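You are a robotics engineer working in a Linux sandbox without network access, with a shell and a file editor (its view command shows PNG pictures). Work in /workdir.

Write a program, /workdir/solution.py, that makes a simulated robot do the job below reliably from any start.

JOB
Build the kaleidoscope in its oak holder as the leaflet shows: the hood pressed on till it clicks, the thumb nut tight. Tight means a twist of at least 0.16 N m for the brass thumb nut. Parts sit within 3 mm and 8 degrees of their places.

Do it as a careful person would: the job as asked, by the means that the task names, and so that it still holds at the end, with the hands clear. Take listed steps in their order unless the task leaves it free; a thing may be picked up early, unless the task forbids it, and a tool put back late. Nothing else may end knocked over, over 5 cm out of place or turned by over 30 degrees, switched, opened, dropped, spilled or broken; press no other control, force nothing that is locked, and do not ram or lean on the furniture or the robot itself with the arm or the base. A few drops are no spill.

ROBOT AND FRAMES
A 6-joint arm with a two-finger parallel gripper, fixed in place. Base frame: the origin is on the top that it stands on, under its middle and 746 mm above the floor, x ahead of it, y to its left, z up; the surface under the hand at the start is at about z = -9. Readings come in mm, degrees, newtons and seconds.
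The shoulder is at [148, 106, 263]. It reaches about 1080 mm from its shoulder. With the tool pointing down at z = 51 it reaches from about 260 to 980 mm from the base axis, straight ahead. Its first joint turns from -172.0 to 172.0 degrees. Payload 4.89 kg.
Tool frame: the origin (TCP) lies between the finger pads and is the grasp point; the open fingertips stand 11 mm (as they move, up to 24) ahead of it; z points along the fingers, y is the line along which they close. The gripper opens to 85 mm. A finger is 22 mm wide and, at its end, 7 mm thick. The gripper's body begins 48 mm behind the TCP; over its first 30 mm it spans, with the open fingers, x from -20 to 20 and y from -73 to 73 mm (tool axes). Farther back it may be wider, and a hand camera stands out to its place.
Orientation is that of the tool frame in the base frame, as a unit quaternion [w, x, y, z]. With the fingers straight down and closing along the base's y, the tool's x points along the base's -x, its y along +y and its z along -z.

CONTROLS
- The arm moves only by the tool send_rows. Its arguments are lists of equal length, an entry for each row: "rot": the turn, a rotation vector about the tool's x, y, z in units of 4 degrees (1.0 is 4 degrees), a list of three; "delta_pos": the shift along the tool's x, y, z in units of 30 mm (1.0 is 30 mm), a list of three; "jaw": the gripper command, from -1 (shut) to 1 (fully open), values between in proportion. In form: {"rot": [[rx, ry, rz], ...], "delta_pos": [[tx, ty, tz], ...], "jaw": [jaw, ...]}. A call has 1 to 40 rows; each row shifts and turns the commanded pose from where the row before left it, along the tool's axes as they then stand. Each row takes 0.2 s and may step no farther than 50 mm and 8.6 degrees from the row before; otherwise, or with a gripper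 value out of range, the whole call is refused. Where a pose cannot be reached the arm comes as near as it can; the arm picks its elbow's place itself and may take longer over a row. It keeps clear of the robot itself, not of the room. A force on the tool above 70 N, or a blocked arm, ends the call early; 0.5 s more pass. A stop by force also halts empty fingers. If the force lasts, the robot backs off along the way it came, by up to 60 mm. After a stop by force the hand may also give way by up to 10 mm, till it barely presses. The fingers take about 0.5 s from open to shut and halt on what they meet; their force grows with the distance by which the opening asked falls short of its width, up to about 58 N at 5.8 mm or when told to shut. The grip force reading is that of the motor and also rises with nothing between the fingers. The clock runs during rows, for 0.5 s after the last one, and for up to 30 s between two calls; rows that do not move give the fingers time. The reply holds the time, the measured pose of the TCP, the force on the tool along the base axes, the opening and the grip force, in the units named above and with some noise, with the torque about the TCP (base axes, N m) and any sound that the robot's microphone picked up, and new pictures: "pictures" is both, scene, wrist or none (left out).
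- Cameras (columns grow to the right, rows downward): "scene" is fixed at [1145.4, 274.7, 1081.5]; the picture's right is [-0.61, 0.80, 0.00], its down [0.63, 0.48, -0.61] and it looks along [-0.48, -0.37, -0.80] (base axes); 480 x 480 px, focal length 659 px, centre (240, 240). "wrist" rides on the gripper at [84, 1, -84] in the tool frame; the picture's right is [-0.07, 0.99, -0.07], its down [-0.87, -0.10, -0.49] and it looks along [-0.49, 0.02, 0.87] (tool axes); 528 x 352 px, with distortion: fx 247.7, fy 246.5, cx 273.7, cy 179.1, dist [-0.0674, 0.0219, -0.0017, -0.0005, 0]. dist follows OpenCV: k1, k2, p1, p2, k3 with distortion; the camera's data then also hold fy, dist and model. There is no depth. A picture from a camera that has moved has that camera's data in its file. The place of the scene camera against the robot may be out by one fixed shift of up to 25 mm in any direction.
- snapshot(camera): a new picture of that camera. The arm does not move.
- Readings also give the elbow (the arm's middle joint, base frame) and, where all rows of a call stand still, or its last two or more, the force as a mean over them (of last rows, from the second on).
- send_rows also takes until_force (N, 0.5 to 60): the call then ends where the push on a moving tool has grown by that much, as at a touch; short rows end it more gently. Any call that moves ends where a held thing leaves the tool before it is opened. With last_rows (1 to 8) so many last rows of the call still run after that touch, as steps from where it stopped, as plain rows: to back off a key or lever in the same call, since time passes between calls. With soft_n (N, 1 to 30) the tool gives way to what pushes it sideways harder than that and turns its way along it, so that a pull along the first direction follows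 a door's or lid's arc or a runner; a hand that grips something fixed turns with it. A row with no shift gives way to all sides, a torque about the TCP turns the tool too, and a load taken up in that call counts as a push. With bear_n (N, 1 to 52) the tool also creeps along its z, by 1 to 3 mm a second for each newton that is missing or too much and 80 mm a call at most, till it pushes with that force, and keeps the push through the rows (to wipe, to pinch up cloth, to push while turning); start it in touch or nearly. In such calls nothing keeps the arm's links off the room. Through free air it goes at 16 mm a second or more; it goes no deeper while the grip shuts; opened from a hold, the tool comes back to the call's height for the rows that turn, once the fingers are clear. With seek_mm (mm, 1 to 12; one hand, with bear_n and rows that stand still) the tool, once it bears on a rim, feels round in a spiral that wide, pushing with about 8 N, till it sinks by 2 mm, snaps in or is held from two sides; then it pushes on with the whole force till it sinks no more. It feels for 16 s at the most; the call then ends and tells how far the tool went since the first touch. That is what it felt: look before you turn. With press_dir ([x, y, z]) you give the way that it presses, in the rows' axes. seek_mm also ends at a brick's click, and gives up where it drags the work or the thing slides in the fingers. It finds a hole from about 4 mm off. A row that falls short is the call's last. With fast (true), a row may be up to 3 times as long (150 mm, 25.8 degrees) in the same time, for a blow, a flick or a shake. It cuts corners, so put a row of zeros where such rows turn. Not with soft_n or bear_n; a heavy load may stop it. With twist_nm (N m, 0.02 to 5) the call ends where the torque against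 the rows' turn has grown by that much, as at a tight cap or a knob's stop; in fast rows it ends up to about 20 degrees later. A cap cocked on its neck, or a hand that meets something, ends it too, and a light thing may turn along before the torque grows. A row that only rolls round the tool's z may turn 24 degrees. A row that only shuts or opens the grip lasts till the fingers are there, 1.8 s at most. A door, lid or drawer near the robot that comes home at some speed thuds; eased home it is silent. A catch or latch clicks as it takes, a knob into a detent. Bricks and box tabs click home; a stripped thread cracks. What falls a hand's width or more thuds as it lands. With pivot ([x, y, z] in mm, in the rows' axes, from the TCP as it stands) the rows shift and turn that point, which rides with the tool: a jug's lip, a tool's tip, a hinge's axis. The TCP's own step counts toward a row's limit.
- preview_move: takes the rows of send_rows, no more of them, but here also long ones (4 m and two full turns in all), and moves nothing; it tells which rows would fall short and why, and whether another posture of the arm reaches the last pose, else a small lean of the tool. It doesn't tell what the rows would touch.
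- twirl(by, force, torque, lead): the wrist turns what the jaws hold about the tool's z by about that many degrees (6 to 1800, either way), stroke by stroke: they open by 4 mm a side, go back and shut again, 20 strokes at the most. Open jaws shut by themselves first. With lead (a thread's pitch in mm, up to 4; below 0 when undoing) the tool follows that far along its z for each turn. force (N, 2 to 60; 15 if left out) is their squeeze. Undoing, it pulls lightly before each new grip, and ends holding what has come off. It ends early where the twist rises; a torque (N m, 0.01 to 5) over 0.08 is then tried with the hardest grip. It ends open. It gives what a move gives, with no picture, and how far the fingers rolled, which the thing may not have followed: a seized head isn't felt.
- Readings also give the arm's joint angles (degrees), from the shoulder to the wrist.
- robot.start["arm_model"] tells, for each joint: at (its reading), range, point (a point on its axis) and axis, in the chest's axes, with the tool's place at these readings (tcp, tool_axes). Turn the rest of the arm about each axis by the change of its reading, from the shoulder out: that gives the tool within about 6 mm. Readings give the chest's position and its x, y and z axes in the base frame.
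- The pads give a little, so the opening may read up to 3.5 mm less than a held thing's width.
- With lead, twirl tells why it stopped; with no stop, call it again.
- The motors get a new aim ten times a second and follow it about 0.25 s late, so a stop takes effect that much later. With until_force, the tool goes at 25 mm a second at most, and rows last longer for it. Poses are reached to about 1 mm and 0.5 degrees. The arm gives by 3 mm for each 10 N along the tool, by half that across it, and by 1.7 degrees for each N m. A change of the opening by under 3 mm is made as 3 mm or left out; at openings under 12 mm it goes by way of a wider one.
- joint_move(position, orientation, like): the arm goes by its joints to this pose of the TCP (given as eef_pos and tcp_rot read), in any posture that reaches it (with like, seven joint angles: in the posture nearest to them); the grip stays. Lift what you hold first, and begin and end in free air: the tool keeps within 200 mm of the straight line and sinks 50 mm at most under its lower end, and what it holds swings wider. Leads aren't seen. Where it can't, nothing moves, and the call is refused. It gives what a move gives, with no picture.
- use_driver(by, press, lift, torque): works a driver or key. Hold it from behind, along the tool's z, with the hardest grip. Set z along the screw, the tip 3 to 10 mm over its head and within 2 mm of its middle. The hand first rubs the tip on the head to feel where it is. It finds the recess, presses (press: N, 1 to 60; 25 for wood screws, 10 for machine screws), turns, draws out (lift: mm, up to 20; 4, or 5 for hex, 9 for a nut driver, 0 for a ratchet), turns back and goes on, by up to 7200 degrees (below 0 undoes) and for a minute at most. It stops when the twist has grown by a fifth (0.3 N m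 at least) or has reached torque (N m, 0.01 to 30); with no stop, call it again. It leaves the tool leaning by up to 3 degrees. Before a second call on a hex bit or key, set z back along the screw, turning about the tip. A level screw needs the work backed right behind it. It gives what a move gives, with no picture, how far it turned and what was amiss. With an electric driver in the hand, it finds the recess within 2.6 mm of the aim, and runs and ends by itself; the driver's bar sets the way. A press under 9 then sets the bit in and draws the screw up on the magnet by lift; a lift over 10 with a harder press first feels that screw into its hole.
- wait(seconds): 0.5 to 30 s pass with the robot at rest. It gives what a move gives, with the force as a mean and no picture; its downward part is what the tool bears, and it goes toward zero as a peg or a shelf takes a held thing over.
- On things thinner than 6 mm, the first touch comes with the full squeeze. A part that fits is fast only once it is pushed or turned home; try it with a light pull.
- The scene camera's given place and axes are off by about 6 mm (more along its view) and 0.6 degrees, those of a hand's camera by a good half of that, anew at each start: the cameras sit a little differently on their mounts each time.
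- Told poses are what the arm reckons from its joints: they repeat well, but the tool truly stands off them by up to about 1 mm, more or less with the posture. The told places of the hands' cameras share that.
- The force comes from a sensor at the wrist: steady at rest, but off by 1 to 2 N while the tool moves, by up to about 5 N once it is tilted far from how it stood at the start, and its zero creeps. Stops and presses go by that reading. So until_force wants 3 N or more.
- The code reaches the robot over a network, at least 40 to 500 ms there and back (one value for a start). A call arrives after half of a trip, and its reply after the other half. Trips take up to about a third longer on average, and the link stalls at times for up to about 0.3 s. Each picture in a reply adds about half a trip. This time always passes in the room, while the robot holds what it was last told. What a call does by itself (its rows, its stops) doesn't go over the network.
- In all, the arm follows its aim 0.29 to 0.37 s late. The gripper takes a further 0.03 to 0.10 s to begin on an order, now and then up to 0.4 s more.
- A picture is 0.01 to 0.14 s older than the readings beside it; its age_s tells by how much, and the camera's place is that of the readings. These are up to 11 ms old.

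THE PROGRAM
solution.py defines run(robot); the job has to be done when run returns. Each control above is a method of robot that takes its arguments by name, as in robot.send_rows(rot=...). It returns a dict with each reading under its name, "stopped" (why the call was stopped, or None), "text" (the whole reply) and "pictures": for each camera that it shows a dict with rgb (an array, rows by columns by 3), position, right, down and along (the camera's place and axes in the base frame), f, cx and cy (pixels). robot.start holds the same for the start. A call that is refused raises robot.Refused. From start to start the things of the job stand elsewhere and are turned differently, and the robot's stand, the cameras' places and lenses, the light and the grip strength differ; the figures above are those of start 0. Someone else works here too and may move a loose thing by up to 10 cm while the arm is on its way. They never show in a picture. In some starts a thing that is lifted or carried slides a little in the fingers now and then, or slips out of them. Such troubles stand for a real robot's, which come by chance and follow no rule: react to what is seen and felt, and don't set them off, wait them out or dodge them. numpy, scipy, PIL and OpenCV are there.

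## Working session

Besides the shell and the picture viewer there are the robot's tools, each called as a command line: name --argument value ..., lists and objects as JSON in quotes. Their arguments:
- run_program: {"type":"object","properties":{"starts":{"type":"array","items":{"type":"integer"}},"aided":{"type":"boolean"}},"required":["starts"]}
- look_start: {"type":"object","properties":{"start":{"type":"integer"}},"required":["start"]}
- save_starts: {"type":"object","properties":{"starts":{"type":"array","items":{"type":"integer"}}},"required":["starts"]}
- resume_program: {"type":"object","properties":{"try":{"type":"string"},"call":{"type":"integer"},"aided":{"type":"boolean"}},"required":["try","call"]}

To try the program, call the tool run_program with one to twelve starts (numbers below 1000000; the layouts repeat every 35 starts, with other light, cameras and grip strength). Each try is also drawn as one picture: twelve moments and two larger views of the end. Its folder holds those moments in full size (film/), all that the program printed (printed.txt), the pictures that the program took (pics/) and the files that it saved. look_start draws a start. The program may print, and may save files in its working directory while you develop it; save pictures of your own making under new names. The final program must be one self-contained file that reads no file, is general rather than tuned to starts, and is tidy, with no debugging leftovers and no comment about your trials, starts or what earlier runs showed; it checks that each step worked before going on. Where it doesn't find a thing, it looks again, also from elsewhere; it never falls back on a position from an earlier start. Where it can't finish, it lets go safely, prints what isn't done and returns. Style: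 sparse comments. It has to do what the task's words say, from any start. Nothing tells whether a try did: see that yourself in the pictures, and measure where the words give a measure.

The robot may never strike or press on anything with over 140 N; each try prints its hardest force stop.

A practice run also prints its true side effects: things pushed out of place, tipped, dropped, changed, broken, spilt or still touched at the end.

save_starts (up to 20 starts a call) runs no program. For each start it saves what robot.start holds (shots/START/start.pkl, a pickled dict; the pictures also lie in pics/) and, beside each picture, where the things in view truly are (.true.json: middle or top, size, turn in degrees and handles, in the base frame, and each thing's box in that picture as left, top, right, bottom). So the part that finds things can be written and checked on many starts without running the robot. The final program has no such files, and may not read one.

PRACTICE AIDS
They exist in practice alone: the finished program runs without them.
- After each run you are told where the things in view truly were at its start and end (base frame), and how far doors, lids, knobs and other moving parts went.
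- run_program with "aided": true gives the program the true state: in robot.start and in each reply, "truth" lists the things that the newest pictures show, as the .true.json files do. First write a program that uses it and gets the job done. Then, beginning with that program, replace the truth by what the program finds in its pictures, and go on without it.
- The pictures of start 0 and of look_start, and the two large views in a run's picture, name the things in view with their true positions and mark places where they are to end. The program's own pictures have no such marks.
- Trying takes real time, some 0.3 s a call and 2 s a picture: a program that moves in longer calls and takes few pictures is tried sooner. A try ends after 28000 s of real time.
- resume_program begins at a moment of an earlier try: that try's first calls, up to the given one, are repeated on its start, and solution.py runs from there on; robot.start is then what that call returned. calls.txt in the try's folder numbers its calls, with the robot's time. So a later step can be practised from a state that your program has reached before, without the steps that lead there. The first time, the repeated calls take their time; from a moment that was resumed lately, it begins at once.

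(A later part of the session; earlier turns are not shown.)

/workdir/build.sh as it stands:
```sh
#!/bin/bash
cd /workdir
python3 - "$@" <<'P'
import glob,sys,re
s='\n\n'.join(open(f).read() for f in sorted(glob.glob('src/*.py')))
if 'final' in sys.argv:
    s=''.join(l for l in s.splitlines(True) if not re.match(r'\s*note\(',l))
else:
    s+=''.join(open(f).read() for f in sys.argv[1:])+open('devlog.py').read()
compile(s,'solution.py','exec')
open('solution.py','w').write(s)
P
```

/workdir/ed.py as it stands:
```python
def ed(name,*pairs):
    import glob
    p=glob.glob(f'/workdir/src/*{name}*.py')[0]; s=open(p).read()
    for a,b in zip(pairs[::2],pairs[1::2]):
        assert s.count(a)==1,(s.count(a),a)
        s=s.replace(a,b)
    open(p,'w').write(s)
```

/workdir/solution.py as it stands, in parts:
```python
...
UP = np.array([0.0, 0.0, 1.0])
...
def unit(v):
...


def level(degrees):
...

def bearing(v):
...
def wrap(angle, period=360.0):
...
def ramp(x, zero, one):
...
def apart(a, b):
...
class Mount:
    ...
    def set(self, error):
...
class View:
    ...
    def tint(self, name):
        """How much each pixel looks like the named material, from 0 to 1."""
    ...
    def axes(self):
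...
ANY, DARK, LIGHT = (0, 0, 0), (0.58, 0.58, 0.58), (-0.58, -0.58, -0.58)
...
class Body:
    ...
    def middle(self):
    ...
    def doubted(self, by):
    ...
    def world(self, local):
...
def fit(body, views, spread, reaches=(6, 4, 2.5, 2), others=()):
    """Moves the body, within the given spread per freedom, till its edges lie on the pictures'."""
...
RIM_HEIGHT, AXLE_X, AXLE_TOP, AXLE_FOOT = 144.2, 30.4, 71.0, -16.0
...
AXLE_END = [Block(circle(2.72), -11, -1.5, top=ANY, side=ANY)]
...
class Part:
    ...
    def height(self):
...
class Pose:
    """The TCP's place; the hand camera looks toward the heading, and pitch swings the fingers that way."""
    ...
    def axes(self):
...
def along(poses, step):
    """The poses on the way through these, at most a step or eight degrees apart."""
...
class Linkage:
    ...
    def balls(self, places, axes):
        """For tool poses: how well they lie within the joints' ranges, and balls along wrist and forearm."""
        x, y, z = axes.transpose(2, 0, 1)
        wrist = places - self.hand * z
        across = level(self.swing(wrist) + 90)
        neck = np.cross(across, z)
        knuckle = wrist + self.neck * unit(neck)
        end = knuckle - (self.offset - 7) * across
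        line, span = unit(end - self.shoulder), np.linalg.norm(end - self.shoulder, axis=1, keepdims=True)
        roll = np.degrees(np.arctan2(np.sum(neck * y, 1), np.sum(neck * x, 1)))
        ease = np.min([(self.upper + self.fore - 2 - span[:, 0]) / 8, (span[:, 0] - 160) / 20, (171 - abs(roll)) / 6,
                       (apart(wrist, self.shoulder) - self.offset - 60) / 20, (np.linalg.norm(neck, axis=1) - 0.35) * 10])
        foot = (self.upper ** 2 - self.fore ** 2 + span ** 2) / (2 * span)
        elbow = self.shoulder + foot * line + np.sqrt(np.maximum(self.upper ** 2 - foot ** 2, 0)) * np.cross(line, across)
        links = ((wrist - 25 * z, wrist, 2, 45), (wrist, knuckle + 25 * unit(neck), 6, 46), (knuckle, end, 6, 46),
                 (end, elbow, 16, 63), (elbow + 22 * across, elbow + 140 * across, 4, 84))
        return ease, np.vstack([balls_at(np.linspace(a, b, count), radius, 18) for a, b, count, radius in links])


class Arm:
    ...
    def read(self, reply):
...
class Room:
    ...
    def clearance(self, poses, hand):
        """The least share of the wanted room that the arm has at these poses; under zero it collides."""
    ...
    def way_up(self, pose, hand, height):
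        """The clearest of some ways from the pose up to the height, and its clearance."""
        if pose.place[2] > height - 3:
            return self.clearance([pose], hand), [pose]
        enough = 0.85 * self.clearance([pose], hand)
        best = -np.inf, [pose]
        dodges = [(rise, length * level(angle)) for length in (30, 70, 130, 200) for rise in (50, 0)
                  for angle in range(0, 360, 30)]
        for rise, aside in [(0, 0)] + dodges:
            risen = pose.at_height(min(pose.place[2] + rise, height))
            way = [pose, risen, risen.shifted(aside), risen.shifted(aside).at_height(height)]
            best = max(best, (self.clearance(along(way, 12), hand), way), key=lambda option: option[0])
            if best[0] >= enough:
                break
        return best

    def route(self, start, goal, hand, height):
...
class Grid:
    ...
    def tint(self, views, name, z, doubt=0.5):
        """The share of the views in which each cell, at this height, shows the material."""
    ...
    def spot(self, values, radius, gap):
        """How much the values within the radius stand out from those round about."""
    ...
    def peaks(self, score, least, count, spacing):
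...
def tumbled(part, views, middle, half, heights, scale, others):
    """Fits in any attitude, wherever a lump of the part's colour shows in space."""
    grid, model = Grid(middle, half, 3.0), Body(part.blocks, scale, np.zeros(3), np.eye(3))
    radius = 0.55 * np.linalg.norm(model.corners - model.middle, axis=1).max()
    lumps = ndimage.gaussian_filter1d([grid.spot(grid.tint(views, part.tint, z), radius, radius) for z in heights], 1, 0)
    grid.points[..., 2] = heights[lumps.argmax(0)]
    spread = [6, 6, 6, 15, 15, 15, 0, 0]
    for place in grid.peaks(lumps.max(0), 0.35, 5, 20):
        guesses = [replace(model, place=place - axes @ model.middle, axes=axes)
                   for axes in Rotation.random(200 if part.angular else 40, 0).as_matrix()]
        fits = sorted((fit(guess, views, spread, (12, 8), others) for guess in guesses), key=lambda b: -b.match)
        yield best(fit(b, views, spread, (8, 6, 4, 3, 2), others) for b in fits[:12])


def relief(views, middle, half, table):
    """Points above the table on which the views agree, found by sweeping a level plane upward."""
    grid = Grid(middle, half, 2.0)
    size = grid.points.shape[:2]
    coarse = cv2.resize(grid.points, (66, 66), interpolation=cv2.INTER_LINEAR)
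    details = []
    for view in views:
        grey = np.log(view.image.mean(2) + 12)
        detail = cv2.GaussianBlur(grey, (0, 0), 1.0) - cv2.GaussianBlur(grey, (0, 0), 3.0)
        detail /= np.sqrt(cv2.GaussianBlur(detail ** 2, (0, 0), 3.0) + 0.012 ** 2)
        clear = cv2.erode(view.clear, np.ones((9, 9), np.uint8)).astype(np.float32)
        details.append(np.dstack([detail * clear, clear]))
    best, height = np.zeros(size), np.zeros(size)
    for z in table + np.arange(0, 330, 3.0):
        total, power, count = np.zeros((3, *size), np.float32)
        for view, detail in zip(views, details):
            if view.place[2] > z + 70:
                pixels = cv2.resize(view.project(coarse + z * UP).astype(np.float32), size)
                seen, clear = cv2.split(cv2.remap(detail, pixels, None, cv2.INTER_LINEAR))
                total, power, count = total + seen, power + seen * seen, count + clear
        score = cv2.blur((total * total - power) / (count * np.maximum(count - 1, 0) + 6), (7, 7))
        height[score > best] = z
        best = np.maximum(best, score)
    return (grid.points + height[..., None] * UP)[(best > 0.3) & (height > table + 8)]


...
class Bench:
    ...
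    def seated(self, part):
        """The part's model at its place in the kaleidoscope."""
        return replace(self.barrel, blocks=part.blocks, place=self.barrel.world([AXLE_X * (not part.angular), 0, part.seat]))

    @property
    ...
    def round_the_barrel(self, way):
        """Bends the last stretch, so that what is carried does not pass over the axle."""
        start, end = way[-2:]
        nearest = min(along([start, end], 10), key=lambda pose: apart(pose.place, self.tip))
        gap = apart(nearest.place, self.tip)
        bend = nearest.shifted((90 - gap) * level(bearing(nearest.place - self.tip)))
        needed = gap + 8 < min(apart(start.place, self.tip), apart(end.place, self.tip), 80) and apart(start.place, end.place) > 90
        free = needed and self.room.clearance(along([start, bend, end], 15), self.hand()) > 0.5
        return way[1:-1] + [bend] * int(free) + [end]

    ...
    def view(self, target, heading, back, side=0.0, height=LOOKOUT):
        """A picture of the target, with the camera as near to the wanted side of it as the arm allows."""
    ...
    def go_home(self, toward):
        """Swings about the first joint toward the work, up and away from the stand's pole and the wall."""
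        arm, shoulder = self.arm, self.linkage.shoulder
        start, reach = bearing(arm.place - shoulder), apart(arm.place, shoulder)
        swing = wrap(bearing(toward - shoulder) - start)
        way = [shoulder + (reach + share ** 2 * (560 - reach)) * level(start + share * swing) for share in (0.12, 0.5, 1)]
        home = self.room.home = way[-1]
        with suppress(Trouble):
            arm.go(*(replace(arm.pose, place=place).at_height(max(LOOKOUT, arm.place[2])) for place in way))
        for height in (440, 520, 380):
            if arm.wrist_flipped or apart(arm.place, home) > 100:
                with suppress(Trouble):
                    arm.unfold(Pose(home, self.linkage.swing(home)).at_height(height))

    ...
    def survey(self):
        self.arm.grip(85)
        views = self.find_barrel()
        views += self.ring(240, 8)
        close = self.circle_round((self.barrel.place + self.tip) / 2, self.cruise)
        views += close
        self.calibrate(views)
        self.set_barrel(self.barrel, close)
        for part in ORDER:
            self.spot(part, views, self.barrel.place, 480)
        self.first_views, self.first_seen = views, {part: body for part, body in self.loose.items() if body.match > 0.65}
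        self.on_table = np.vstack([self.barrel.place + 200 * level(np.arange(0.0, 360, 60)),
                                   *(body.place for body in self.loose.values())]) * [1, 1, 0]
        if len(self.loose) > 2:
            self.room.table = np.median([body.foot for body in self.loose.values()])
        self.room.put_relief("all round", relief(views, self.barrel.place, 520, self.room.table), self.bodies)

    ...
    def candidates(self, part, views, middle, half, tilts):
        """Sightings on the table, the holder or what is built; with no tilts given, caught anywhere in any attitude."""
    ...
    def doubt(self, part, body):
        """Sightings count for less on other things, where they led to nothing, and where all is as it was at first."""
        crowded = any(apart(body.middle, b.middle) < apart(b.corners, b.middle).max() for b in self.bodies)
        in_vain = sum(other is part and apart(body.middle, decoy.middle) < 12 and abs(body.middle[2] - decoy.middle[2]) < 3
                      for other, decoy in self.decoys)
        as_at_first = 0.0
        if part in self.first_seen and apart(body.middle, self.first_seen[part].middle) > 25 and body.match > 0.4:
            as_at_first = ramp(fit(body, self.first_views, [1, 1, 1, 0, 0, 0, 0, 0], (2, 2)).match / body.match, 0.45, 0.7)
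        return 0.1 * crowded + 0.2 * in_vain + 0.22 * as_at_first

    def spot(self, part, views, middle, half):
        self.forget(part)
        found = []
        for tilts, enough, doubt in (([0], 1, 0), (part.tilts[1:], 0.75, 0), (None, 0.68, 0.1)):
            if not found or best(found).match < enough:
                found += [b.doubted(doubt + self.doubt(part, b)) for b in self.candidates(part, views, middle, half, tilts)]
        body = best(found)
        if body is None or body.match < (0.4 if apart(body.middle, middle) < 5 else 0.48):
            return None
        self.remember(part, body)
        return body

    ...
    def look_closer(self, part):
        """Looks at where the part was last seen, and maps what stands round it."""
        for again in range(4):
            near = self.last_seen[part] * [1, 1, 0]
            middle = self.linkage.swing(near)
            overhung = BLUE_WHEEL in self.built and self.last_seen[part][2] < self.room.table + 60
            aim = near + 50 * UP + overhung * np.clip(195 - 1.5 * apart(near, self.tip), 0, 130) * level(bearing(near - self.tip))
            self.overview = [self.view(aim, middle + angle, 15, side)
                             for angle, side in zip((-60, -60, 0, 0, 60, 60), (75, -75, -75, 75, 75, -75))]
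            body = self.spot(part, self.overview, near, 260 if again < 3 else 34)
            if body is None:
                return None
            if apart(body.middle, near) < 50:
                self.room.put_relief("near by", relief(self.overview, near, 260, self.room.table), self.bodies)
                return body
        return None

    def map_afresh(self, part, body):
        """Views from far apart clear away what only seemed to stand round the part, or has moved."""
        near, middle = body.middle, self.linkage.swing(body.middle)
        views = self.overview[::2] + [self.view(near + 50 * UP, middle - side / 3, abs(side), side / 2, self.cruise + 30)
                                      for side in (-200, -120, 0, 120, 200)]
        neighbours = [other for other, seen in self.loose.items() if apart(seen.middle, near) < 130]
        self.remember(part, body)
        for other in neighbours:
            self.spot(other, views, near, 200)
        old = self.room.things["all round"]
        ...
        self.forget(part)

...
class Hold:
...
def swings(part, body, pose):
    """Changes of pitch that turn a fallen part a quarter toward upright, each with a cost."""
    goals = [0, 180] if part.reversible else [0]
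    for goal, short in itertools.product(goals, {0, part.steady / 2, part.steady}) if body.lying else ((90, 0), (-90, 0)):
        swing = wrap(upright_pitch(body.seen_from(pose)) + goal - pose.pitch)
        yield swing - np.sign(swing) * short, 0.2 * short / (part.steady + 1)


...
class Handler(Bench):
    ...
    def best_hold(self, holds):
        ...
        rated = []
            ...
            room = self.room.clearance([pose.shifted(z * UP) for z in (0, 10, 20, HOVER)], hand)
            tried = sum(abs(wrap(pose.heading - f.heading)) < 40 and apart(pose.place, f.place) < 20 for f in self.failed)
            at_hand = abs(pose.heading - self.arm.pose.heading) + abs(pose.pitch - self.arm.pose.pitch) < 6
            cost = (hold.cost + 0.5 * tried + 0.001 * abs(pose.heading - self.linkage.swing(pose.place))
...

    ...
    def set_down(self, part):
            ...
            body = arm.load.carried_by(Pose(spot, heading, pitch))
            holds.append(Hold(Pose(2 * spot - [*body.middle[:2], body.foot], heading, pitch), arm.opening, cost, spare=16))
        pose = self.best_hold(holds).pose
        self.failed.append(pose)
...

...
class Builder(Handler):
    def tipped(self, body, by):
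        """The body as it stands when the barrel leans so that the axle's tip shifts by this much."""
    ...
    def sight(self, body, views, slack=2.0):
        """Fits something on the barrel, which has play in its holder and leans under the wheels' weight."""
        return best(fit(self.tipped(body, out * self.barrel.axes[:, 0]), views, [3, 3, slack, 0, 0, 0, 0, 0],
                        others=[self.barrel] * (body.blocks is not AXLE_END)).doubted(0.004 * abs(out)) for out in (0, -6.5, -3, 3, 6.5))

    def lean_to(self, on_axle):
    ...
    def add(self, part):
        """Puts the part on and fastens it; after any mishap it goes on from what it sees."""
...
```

```bash
cd /workdir && cat src/10_camera.py src/20_shape.py src/30_hand.py
```

```text
# ---------------------------------------------------------------- cameras

# Middle and half width of the hue, and the least saturation.
HUES = {"brass": (42, 12, 0.45), "oak": (27, 10, 0.35), "blue": (231, 16, 0.4),
        "cool": (228, 62, 0.3), "warm": (18, 42, 0.3), "red": (2, 20, 0.4)}


class Mount:
    """Error of a camera's told pose, in the camera's own axes."""

    def __init__(self, error=(0.0,) * 6):
        self.set(error)

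    def set(self, error):
        self.error = np.array(error, float)
        self.shift, self.turn = self.error[:3], turn(self.error[3:])


class View:
    def __init__(self, picture, mount):
        self.mount = mount
        self.rgb = np.ascontiguousarray(picture["rgb"], np.uint8)
        self.size = np.array(self.rgb.shape[1::-1])
        self.told_place = np.array(picture["position"], float)
        u, _, vt = np.linalg.svd(np.column_stack([picture[k] for k in ("right", "down", "along")]))
        self.told_axes = u @ vt
        self.focal = np.array([picture["f"], picture.get("fy", picture["f"])], float)
        self.centre = np.array([picture["cx"], picture["cy"]], float) - PIXEL
        self.dist = np.array(picture.get("dist", np.zeros(5)), float)
        self.clear = np.ones(self.rgb.shape[:2], np.uint8)
        self.hand = None
        self._tints = {}

    @cached_property
    def image(self):
        """The picture, balanced so that its grey areas are a neutral mid grey."""
        colours = self.rgb[::4, ::4][self.clear[::4, ::4] > 0] + 1.0
        grey = np.ones(3)
        for share in (70, 50):
            vividness = np.ptp(np.log(colours / grey), axis=1)
            grey = np.median(colours[vividness <= np.percentile(vividness, share)], 0)
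        return self.rgb * (120 / grey).astype(np.float32)

    def tint(self, name):
        """How much each pixel looks like the named material, from 0 to 1."""
        if name not in self._tints:
            hue, saturation, value = cv2.split(cv2.cvtColor(cv2.GaussianBlur(self.image, (0, 0), 0.6),
                                                            cv2.COLOR_RGB2HSV))
            if name == "black":
                self._tints[name] = ramp(value / (cv2.medianBlur(np.uint8(value.clip(1, 255)), 61)), 0.75, 0.5) \
                    * ramp(saturation * value, 22, 12)
            else:
                middle, half, vivid = HUES[name]
                self._tints[name] = ramp(np.abs(wrap(hue - middle)), half + 3, half - 3) \
                    * ramp(saturation, vivid - 0.1, vivid + 0.1) * ramp(saturation * value, 10, 22)
        return self._tints[name]

    @property
    def place(self):
        return self.told_place + self.told_axes @ self.mount.shift

    @property
    def axes(self):
        return self.told_axes @ self.mount.turn

    def project(self, points):
        c = (np.asarray(points, float) - self.place) @ self.axes
        depth = np.maximum(c[..., 2], 1.0)
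        x, y = c[..., 0] / depth, c[..., 1] / depth
        k1, k2, p1, p2, k3 = self.dist
        r2 = np.minimum(x * x + y * y, 4.0)
        gain = 1 + r2 * (k1 + r2 * (k2 + r2 * k3)) + 2 * (p1 * np.clip(y, -2, 2) + p2 * np.clip(x, -2, 2))
        return np.stack([x * gain + p2 * r2, y * gain + p1 * r2], -1) * self.focal + self.centre

    def straighten(self, pixels):
        flat = ((np.asarray(pixels, float) - self.centre) / self.focal).reshape(-1, 1, 2)
        flat = cv2.undistortPointsIter(flat, np.eye(3), self.dist, None, None, (1, 20, 0))[:, 0]
        return np.column_stack([flat, np.ones(len(flat))])

    def rays(self, pixels):
        return unit(self.straighten(pixels) @ self.axes.T)

    def on_plane(self, pixels, z):
        rays = self.rays(pixels)
        return self.place + rays * ((z - self.place[2]) / np.minimum(rays[:, 2], -0.02))[:, None]

    def sees(self, pixels):
        return sample(self.clear, pixels, cv2.INTER_NEAREST) > 0


def sample(image, pixels, mode=cv2.INTER_LINEAR):
    pixels = np.clip(np.asarray(pixels, np.float32), -1e4, 1e4)
    shape = pixels.shape[:-1]
    if not pixels.size:
        return np.zeros(shape + image.shape[2:], image.dtype)
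    grid = pixels.reshape(-1, shape[-1] if shape else 1, 2)
    return cv2.remap(image, grid, None, mode).reshape(shape + image.shape[2:])


def meeting_points(origins, rays, groups):
    """For each group of rays, the point nearest to them all."""
    across = np.eye(3) - rays[:, :, None] * rays[:, None, :]
    a = np.zeros((groups.max() + 1, 3, 3)) + 1e-9 * np.eye(3)
    b = np.zeros((groups.max() + 1, 3, 1))
    np.add.at(a, groups, across)
    np.add.at(b, groups, across @ origins[:, :, None])
    return np.linalg.solve(a, b)[..., 0]


def feature_tracks(views):
    """Features seen in several views: view index, camera-frame ray and track of each sighting."""
    sift = cv2.SIFT_create(900, contrastThreshold=0.015, enable_precise_upscale=True)
    found = []
    for view in views:
        points, looks = sift.detectAndCompute(cv2.cvtColor(view.rgb, cv2.COLOR_RGB2GRAY), view.clear)
        found.append((view.straighten([p.pt for p in points]), looks) if len(points) > 1
                     else (np.zeros((0, 3)), None))
    first = np.cumsum([0] + [len(rays) for rays, _ in found])
    links = [np.zeros((0, 2), int)]
    for i, j in itertools.combinations(range(len(views)), 2):
        if found[i][1] is None or found[j][1] is None:
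            continue
        pairs = np.array([(a.queryIdx, a.trainIdx)
                          for a, b in cv2.BFMatcher().knnMatch(found[i][1], found[j][1], k=2)
                          if a.distance < 0.75 * b.distance], int).reshape(-1, 2)
        a = unit(found[i][0][pairs[:, 0]] @ views[i].axes.T)
        b = unit(found[j][0][pairs[:, 1]] @ views[j].axes.T)
        off_plane = np.sum(unit(np.cross(views[j].place - views[i].place, a)) * b, 1)
        links.append(pairs[np.abs(off_plane) < 0.045] + first[[i, j]])
    links = np.concatenate(links)
    graph = coo_matrix((np.ones(len(links)), links.T), (first[-1], first[-1]))
    track = connected_components(graph, directed=False)[1]
    return np.repeat(np.arange(len(views)), np.diff(first)), np.concatenate([f[0] for f in found]), track


def calibrate(views, mount):
    """Sets the hand camera's mount so that the views agree."""
    index, seen, track = feature_tracks(views)
    keep = np.bincount(track)[track] >= 3

    def misses(error):
        mount.set(error)
        places = np.array([v.place for v in views])[index[keep]]
        axes = np.array([v.axes for v in views])[index[keep]]
        groups = np.unique(track[keep], return_inverse=True)[1]
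        points = meeting_points(places, unit(np.einsum("nij,nj->ni", axes, seen[keep])), groups)
        local = np.einsum("nji,nj->ni", axes, points[groups] - places)
        return (local[:, :2] / np.maximum(local[:, 2:], 1) - seen[keep, :2]) * views[0].focal

    def cost(error):
        return np.concatenate([misses(error).ravel(), error / [6, 6, 6, 1, 1, 1]])

    candidates = keep.copy()
    for limit in (12.0, 2.5, 1.2) if keep.any() else ():
        keep = candidates.copy()
        wrong = np.linalg.norm(misses(mount.error), axis=1) > limit
        keep &= ~np.isin(track, track[keep][wrong])
        if keep.sum() >= 20:
            mount.set(least_squares(cost, mount.error, loss="soft_l1", f_scale=0.4).x)
    note("calibrate", keep.sum(), mount.error, np.sqrt(np.mean(misses(mount.error) ** 2)))
# ---------------------------------------------------------------- outline models and their fit

# Colour change expected when crossing an edge from the inside out; ANY takes every change.
ANY, DARK, LIGHT = (0, 0, 0), (0.58, 0.58, 0.58), (-0.58, -0.58, -0.58)
BRASS, SHADED_BRASS, BLUE, PALE = (-0.6, -0.2, 0.8), (-0.42, -0.1, 0.9), (0.5, 0.3, -0.8), (0, -0.2, -1.0)


def circle(radius, x=0.0, step=10.0):
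    return radius * level(np.arange(0, 360, step))[:, :2] + [x, 0]


def triangle(apothem, cut=0.0):
    corners = 2 * apothem * level(np.array([60.0, 180.0, 300.0]))[:, :2]
    if not cut:
        return corners
    return np.array([c + cut * unit(corners[(i + k) % 3] - c) for i, c in enumerate(corners) for k in (-1, 1)])


def rectangle(x0, x1, half):
    return np.array([[x0, -half], [x1, -half], [x1, half], [x0, half]], float)


def flat(z, *outlines):
    corners = np.vstack(outlines)
    return np.column_stack([corners, np.full(len(corners), z)])


class Block:
    """An upright convex solid (or a flat mark) and the look of its top, side and bottom edges."""

    def __init__(self, outline, z0, z1, top=None, side=None, bottom=None, solid=True, creases=False, hollow=False):
        self.outline, self.z0, self.z1, self.side = outline, z0, z1, side
        self.solid, self.creases, self.hollow = solid and z1 > z0, creases, hollow
        steps = np.roll(outline, -1, 0) - outline
        self.normals = unit(steps[:, ::-1] * [1, -1])
        self.offsets = np.sum(self.normals * outline, 1)
        rows = []
        for z, cue, way in ((z1, top, 1), (z0, bottom, -1)):
            for corner, step, normal in zip(outline, steps, self.normals) if cue else ():
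                length = np.linalg.norm(step)
                if len(outline) > 8:
                    rows.append([*corner, z, *unit(corner - outline.mean(0))[::-1] * [-1, 1], 0, way, *cue])
                elif length > 5:
                    rows += [[*corner + step * t / length, z, *step / length, 0, way, *cue]
                             for t in np.linspace(2.5, length - 2.5, int(length / 2.5))]
        self.rims = np.array(rows, float).reshape(-1, 10)

    def edges(self, eye):
        """Rows of point, tangent, outward direction and cue, for an eye at this place."""
        point, tangent, way, cue = np.split(self.rims, [3, 6, 7], 1)
        out = np.cross(tangent, UP)
        facing = np.sum(out * (eye - point), 1, keepdims=True) > 0
        lidded = (way * (eye[2] - point[:, 2:]) > 0) & (self.solid or self.z0 == self.z1)
        crease = facing & lidded & self.solid
        shown = (facing | lidded) & (self.creases | ~crease)
        out = np.where(self.solid & ~crease, unit(out + way * UP), np.where(lidded, out, way * UP))
        rows = [np.hstack([point, tangent, out, cue * ~crease])[shown[:, 0]]]
        lit = self.normals @ eye[:2] > self.offsets
        for i in np.flatnonzero(lit != np.roll(lit, 1)) if self.side else ():
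            corner = self.outline[i]
            across = unit(np.cross([*corner - eye[:2], 0], UP))
            across *= np.sign(across[:2] @ (corner - self.outline.mean(0)))
            rows.append([[*corner, z, *UP, *across, *self.side]
                         for z in np.linspace(self.z0 + 1.5, self.z1 - 1.5, int((self.z1 - self.z0) / 2.5) + 1)])
        return np.vstack(rows)

    def hides(self, points, eye, slack=0.15):
        normals = np.vstack([np.column_stack([self.normals, np.zeros(len(self.normals))]), UP, -UP])
        room = np.r_[self.offsets, self.z1, -self.z0] - slack - points @ normals.T
        rate = (eye - points) @ normals.T + 1e-12
        enter = np.where(rate < 0, room / rate, 0).max(1)
        leave = np.where(rate > 0, room / rate, 1)
        through_bottom = self.hollow & (enter <= 0) & (leave.argmin(1) == len(normals) - 1)
        return (np.maximum(enter, 0) < np.minimum(leave.min(1), 1)) & ~through_bottom


@dataclass
class Body:
    """A model with its size, at a pose."""
    blocks: list
    scale: np.ndarray
    place: np.ndarray
    axes: np.ndarray
    match: float = 0.0

    @property
    def yaw(self):
        return bearing(self.axes[:, 1]) - 90

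    @property
    def corners(self):
        return self.world(np.vstack([flat(z, b.outline) for b in self.blocks if b.solid for z in (b.z0, b.z1)]))

    @property
    def foot(self):
        return self.corners[:, 2].min()

    @property
    def middle(self):
        return self.world([0, 0, self.blocks[0].z0 / 2])

    @property
    def lying(self):
        return abs(self.axes[2, 2]) < 0.7

    @property
    def flipped(self):
        return replace(self, place=self.world([0, 0, min(b.z0 for b in self.blocks)]), axes=self.axes * [1, -1, -1])

    def shifted(self, by):
        return replace(self, place=self.place + by)

    def doubted(self, by):
        return replace(self, match=self.match - by)

    def world(self, local):
        return (np.asarray(local, float) * self.scale) @ self.axes.T + self.place

    def local(self, world):
        return (world - self.place) @ self.axes / self.scale

    def seen_from(self, frame):
        return replace(self, place=(self.place - frame.place) @ frame.axes, axes=frame.axes.T @ self.axes)

    def carried_by(self, frame):
        return replace(self, place=frame.place + frame.axes @ self.place, axes=frame.axes @ self.axes)

    def hides(self, points, eye):
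        points, eye = self.local(points), self.local(eye)
        return np.any([b.hides(points, eye) for b in self.blocks if b.solid], 0)

    def changed(self, by):
        """Shifted (3), turned (3, degrees) and resized (width and height, percent)."""
        return replace(self, place=self.place + by[:3], axes=turn(by[3:6]) @ self.axes,
                       scale=self.scale * (1 + by[[6, 6, 7]] / 100))


def best(bodies):
    return max(bodies, key=lambda body: body.match, default=None)


def visible_edges(body, view, others=()):
    rows = np.vstack([b.edges(body.local(view.place)) for b in body.blocks])
    points = body.world(rows[:, :3])
    pixels = view.project(points)
    slant = np.sum(np.cross(rows[:, 3:6], rows[:, 6:9]) * unit(body.local(view.place) - rows[:, :3]), 1)
    keep = view.sees(pixels) & (np.abs(slant) > 0.28)
    for solid in (body, *others):
        keep &= ~solid.hides(points, view.place)
    rows, pixels = rows[keep], pixels[keep]
    along, out = (view.project(body.world(rows[:, :3] + 0.1 * rows[:, k:k + 3])) - pixels for k in (3, 6))
    normals = unit(along[:, ::-1] * [1, -1] + 1e-12)
    normals *= np.sign(np.sum(normals * out, 1, keepdims=True))
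    return rows[:, :3], pixels, normals, rows[:, 9:]


def edge_strength(view, pixels, normals, cues):
    step = sample(view.image, pixels + 0.75 * normals) - sample(view.image, pixels - 0.75 * normals)
    return np.where(cues.any(-1), np.sum(step * cues, -1), np.linalg.norm(step, axis=-1)) * view.sees(pixels)


def find_edges(view, pixels, normals, cues, reach):
    """Offset along each normal to the picture's edge, and that edge's strength."""
    offsets = np.arange(-reach, reach + 0.1, 0.25)
    strength = edge_strength(view, pixels[:, None] + offsets[:, None] * normals[:, None],
                             normals[:, None], cues[:, None])
    strength = ndimage.gaussian_filter1d(strength, 1.5, axis=1)
    before, here, after = strength[:, :-2], strength[:, 1:-1], strength[:, 2:]
    peaks = np.where((here > before) & (here >= after), np.maximum(here, 0), 0)
    best = np.arange(len(pixels)), np.argmax(np.sqrt(peaks) * np.exp(-0.7 * (offsets[1:-1] / reach) ** 2), 1)
    bend = np.minimum(before[best] - 2 * here[best] + after[best], -1e-6)
    return offsets[1:-1][best[1]] + 0.25 * np.clip((before[best] - after[best]) / (2 * bend), -1, 1), peaks[best]


def fit(body, views, spread, reaches=(6, 4, 2.5, 2), others=()):
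    """Moves the body, within the given spread per freedom, till its edges lie on the pictures'."""
    spread = np.asarray(spread, float)
    freedoms = np.diag(spread)[spread > 0] if spread.ndim == 1 else spread
    x = np.zeros(len(freedoms))
    for reach in reaches:
        sightings = []
        for view in views:
            local, pixels, normals, cues = visible_edges(body.changed(x @ freedoms), view, others)
            if len(local):
                offset, strength = find_edges(view, pixels, normals, cues, reach)
                sightings.append((view, local, pixels + offset[:, None] * normals, normals,
                                  np.clip((strength - 3) / 9, 0, 1)))
        if sum(len(s[1]) for s in sightings) < 12:
            return replace(body, match=0.0)
        trust = np.concatenate([s[4] for s in sightings])

        def misses(x):
            moved = body.changed(x @ freedoms)
            return np.concatenate([np.sum((view.project(moved.world(local)) - found) * normals, 1)
                                   for view, local, found, normals, _ in sightings])

        miss = misses(x)
        slope = np.column_stack([(misses(x + 1e-3 * e) - miss) / 1e-3 for e in np.eye(len(x))])
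        for width in np.geomspace(reach, 0.2 * reach, 8):
            weight = trust / (1 + (miss / width) ** 2)
            step = -np.linalg.solve(slope.T * weight @ slope + np.eye(len(x)), slope.T @ (weight * miss) + x)
            x, miss = x + step, miss + slope @ step
    return replace(body.changed(x @ freedoms), match=float(np.mean(trust * np.exp(-(miss / 1.2) ** 2))))
# ---------------------------------------------------------------- the hand's shape

def tip_depth(opening):
    """How far the fingertips stand ahead of the TCP."""
    return np.sqrt(57.5 ** 2 - (opening / 2 - 5.5) ** 2) - 33.0


def hand_hulls(opening):
    """Convex pieces of the gripper as rows of (half width, y, z) in the tool frame."""
    y, z = opening / 2, tip_depth(opening)
    finger = [[(11, y, z), (11, y + 8, z), (11, y + 13, z - 20), (11, y, z - 38), (11, y + 15, z - 38)],
              [(19.5, y, z - 38), (19.5, y + 14, z - 37), (14, y + 32, z - 45), (14, 70, z - 85),
               (19.5, 40, -75), (19.5, 3, -75)]]
    palm = [(20, -30, -50), (20, 30, -50), (36, -35, -72), (36, 35, -72)]
    return [np.array(piece) * [1, side, 1] for piece in finger for side in (1, -1)] + [np.array(palm)]


def mask_hand(view, place, axes, opening, margin):
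    hand = np.zeros_like(view.clear)
    for hull in hand_hulls(opening):
        corners = np.vstack([hull, hull * [-1, 1, 1]])
        corners = np.vstack([corners + margin * way * e for e in np.eye(3) for way in (1, -1)])
        outline = cv2.convexHull(np.clip(view.project(place + corners @ axes.T), -3000, 3000).astype(np.int32))
        cv2.fillConvexPoly(hand, outline, 1)
    hand[[0, -1]] = hand[:, [0, -1]] = 1
    view.clear = 1 - cv2.dilate(hand, np.ones((3, 3), np.uint8))


def balls_at(centres, radius, wanted):
    """Rows of centre, radius and the room wanted round it."""
    centres = centres.reshape(-1, 3)
    return np.column_stack([centres, np.tile([radius, wanted], (len(centres), 1))])


def hand_balls(opening):
    y, z = opening / 2, tip_depth(opening)
    finger = np.array([(6.5, y + 4, z - 5, 5, 3), (5, y + 6, z - 15, 7, 5), (4, y + 8, z - 28, 9, 7),
                       (7, y + 14, z - 46, 15, 10), (4, y / 2 + 32, z - 64, 19, 12), (4, 40, -68, 25, 15)])
    body = np.array([(0, 0, -78, 33, 15), (0, 0, -105, 41, 20), (0, 0, -140, 42, 20), (0, 0, -175, 42, 20),
                     (0, 0, -210, 42, 20), (90, 0, -96, 27, 20), (58, 0, -112, 22, 20),
                     (-44, 12, -103, 21, 12), (-44, -12, -103, 21, 12)])
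    return np.vstack([finger * [i, j, 1, 1, 1] for i in (1, -1) for j in (1, -1)] + [body])
```

```bash
cd /workdir && rm -rf src_v2 && cp -r src src_v2 && python3 - <<'P'
from ed import ed
ed('arm','''        ease = np.min([(self.upper + self.fore - 2 - span[:, 0]) / 8, (span[:, 0] - 160) / 20, (171 - abs(roll)) / 6,
                       (apart(wrist, self.shoulder) - self.offset - 60) / 20, (np.linalg.norm(neck, axis=1) - 0.35) * 10])
''','''        ease = np.min([(self.upper + self.fore - 2 - span[:, 0]) / 8, (span[:, 0] - 160) / 20,
                       (apart(wrist, self.shoulder) - self.offset - 60) / 20,
                       (np.linalg.norm(neck, axis=1) - 0.35) * 10, (171 - abs(roll)) / 6])
''','''        elbow = self.shoulder + foot * line + np.sqrt(np.maximum(self.upper ** 2 - foot ** 2, 0)) * np.cross(line, across)
''','''        raised = np.sqrt(np.maximum(self.upper ** 2 - foot ** 2, 0))
        elbow = self.shoulder + foot * line + raised * np.cross(line, across)
''')
ed('search','''    lumps = ndimage.gaussian_filter1d([grid.spot(grid.tint(views, part.tint, z), radius, radius) for z in heights], 1, 0)
''','''    layers = [grid.spot(grid.tint(views, part.tint, z), radius, radius) for z in heights]
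    lumps = ndimage.gaussian_filter1d(layers, 1, 0)
''','''    best, height = np.zeros(size), np.zeros(size)
''','''    agreement, height = np.zeros(size), np.zeros(size)
''','''        height[score > best] = z
        best = np.maximum(best, score)
    return (grid.points + height[..., None] * UP)[(best > 0.3) &''','''        height[score > agreement] = z
        agreement = np.maximum(agreement, score)
    return (grid.points + height[..., None] * UP)[(agreement > 0.3) &''')
ed('bench','''        return replace(self.barrel, blocks=part.blocks, place=self.barrel.world([AXLE_X * (not part.angular), 0, part.seat]))
''','''        top = self.barrel.world([0 if part.angular else AXLE_X, 0, part.seat])
        return replace(self.barrel, blocks=part.blocks, place=top)
''','''        needed = gap + 8 < min(apart(start.place, self.tip), apart(end.place, self.tip), 80) and apart(start.place, end.place) > 90
''','''        needed = (gap + 8 < min(apart(start.place, self.tip), apart(end.place, self.tip), 80)
                  and apart(start.place, end.place) > 90)
''','''        way = [shoulder + (reach + share ** 2 * (560 - reach)) * level(start + share * swing) for share in (0.12, 0.5, 1)]
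''','''        way = [shoulder + (reach + share ** 2 * (560 - reach)) * level(start + share * swing)
               for share in (0.12, 0.5, 1)]
''','''        self.first_views, self.first_seen = views, {part: body for part, body in self.loose.items() if body.match > 0.65}
''','''        self.first_views = views
        self.first_seen = {part: body for part, body in self.loose.items() if body.match > 0.65}
''','''        in_vain = sum(other is part and apart(body.middle, decoy.middle) < 12 and abs(body.middle[2] - decoy.middle[2]) < 3
                      for other, decoy in self.decoys)
''','''        in_vain = sum(apart(body.middle, decoy.middle) < 12 and abs(body.middle[2] - decoy.middle[2]) < 3
                      for other, decoy in self.decoys if other is part)
''','''            as_at_first = ramp(fit(body, self.first_views, [1, 1, 1, 0, 0, 0, 0, 0], (2, 2)).match / body.match, 0.45, 0.7)
''','''            at_first = fit(body, self.first_views, [1, 1, 1, 0, 0, 0, 0, 0], (2, 2))
            as_at_first = ramp(at_first.match / body.match, 0.45, 0.7)
''','''                found += [b.doubted(doubt + self.doubt(part, b)) for b in self.candidates(part, views, middle, half, tilts)]
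''','''                found += [b.doubted(doubt + self.doubt(part, b))
                          for b in self.candidates(part, views, middle, half, tilts)]
''','''            aim = near + 50 * UP + overhung * np.clip(195 - 1.5 * apart(near, self.tip), 0, 130) * level(bearing(near - self.tip))
''','''            outward = overhung * np.clip(195 - 1.5 * apart(near, self.tip), 0, 130)
            aim = near + 50 * UP + outward * level(bearing(near - self.tip))
''','''        views = self.overview[::2] + [self.view(near + 50 * UP, middle - side / 3, abs(side), side / 2, self.cruise + 30)
                                      for side in (-200, -120, 0, 120, 200)]
''','''        views = self.overview[::2]
        views += [self.view(near + 50 * UP, middle - side / 3, abs(side), side / 2, self.cruise + 30)
                  for side in (-200, -120, 0, 120, 200)]
''')
ed('holds','''    goals = [0, 180] if part.reversible else [0]
    for goal, short in itertools.product(goals, {0, part.steady / 2, part.steady}) if body.lying else ((90, 0), (-90, 0)):
''','''    goals, shorts = [90, -90], {0}
    if body.lying:
        goals, shorts = [0, 180] if part.reversible else [0], {0, part.steady / 2, part.steady}
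    for goal, short in itertools.product(goals, shorts):
''')
ed('job','''            tried = sum(abs(wrap(pose.heading - f.heading)) < 40 and apart(pose.place, f.place) < 20 for f in self.failed)
''','''            tried = sum(abs(wrap(pose.heading - other.heading)) < 40 and apart(pose.place, other.place) < 20
                        for other in self.failed)
''','''            holds.append(Hold(Pose(2 * spot - [*body.middle[:2], body.foot], heading, pitch), arm.opening, cost, spare=16))
''','''            resting = Pose(2 * spot - [*body.middle[:2], body.foot], heading, pitch)
            holds.append(Hold(resting, arm.opening, cost, spare=16))
''')
ed('build','''        return best(fit(self.tipped(body, out * self.barrel.axes[:, 0]), views, [3, 3, slack, 0, 0, 0, 0, 0],
                        others=[self.barrel] * (body.blocks is not AXLE_END)).doubted(0.004 * abs(out)) for out in (0, -6.5, -3, 3, 6.5))
''','''        others = [] if body.blocks is AXLE_END else [self.barrel]
        return best(fit(self.tipped(body, out * self.barrel.axes[:, 0]), views, [3, 3, slack, 0, 0, 0, 0, 0],
                        others=others).doubted(0.004 * abs(out)) for out in (0, -6.5, -3, 3, 6.5))
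''')
ed('shape','''ANY, DARK, LIGHT = (0, 0, 0), (0.58, 0.58, 0.58), (-0.58, -0.58, -0.58)''','''ANY, DARK = (0, 0, 0), (0.58, 0.58, 0.58)''',
'''    along, out = (view.project''','''    onward, out = (view.project''','''unit(along[:, ::-1]''','''unit(onward[:, ::-1]''',
'''    best = np.arange(len(pixels)), np.argmax(np.sqrt(peaks) * np.exp(-0.7 * (offsets[1:-1] / reach) ** 2), 1)
    bend = np.minimum(before[best] - 2 * here[best] + after[best], -1e-6)
    return offsets[1:-1][best[1]] + 0.25 * np.clip((before[best] - after[best]) / (2 * bend), -1, 1), peaks[best]
''','''    top = np.arange(len(pixels)), np.argmax(np.sqrt(peaks) * np.exp(-0.7 * (offsets[1:-1] / reach) ** 2), 1)
    bend = np.minimum(before[top] - 2 * here[top] + after[top], -1e-6)
    return offsets[1:-1][top[1]] + 0.25 * np.clip((before[top] - after[top]) / (2 * bend), -1, 1), peaks[top]
''')
ed('camera',''', "red": (2, 20, 0.4)}''','}','''        flat = ((np.asarray(pixels, float) - self.centre) / self.focal).reshape(-1, 1, 2)
        flat = cv2.undistortPointsIter(flat, np.eye(3), self.dist, None, None, (1, 20, 0))[:, 0]
        return np.column_stack([flat, np.ones(len(flat))])
''','''        bent = ((np.asarray(pixels, float) - self.centre) / self.focal).reshape(-1, 1, 2)
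        straight = cv2.undistortPointsIter(bent, np.eye(3), self.dist, None, None, (1, 20, 0))[:, 0]
        return np.column_stack([straight, np.ones(len(straight))])
''')
ed('room','''        best = -np.inf, [pose]''','''        choice = -np.inf, [pose]''','''            best = max(best, (self.clearance(along(way, 12), hand), way), key=lambda option: option[0])
            if best[0] >= enough:
                break
        return best
''','''            choice = max(choice, (self.clearance(along(way, 12), hand), way), key=lambda option: option[0])
            if choice[0] >= enough:
                break
        return choice
''')
P
./build.sh final && awk 'length>120' solution.py; grep -n 'LIGHT\|"red"' solution.py; python3 - <<'P'
import re,collections,tokenize,io
s=open('/workdir/solution.py').read()
c=collections.Counter(t.string for t in tokenize.generate_tokens(io.StringIO(s).readline) if t.type==1)
import ast
names=set()
for n in ast.walk(ast.parse(s)):
    if isinstance(n,(ast.FunctionDef,ast.ClassDef)): names.add(n.name)
    if isinstance(n,ast.Name) and isinstance(n.ctx,ast.Store): names.add(n.id)
    if isinstance(n,ast.Attribute) and isinstance(n.ctx,ast.Store): names.add(n.attr)
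print([n for n in names if c[n]==1])
P
./build.sh
```

```text
            fits = [self.sight(seated.shifted(rise * seated.axes[:, 2]), self.overview) for rise in np.arange(0, highest, 6)]
['run', 'normal']
```

```bash
cd /workdir && python3 - <<'P'
from ed import ed
ed('build','''self.overview) for rise in np.arange(0, highest, 6)]''','''self.overview)
                    for rise in np.arange(0, highest, 6)]''')
ed('shape','for corner, step, normal in zip(outline, steps, self.normals) if cue','for corner, step in zip(outline, steps) if cue')
P
./build.sh && python3 -c "import solution" && echo ok
```

```text
ok
```

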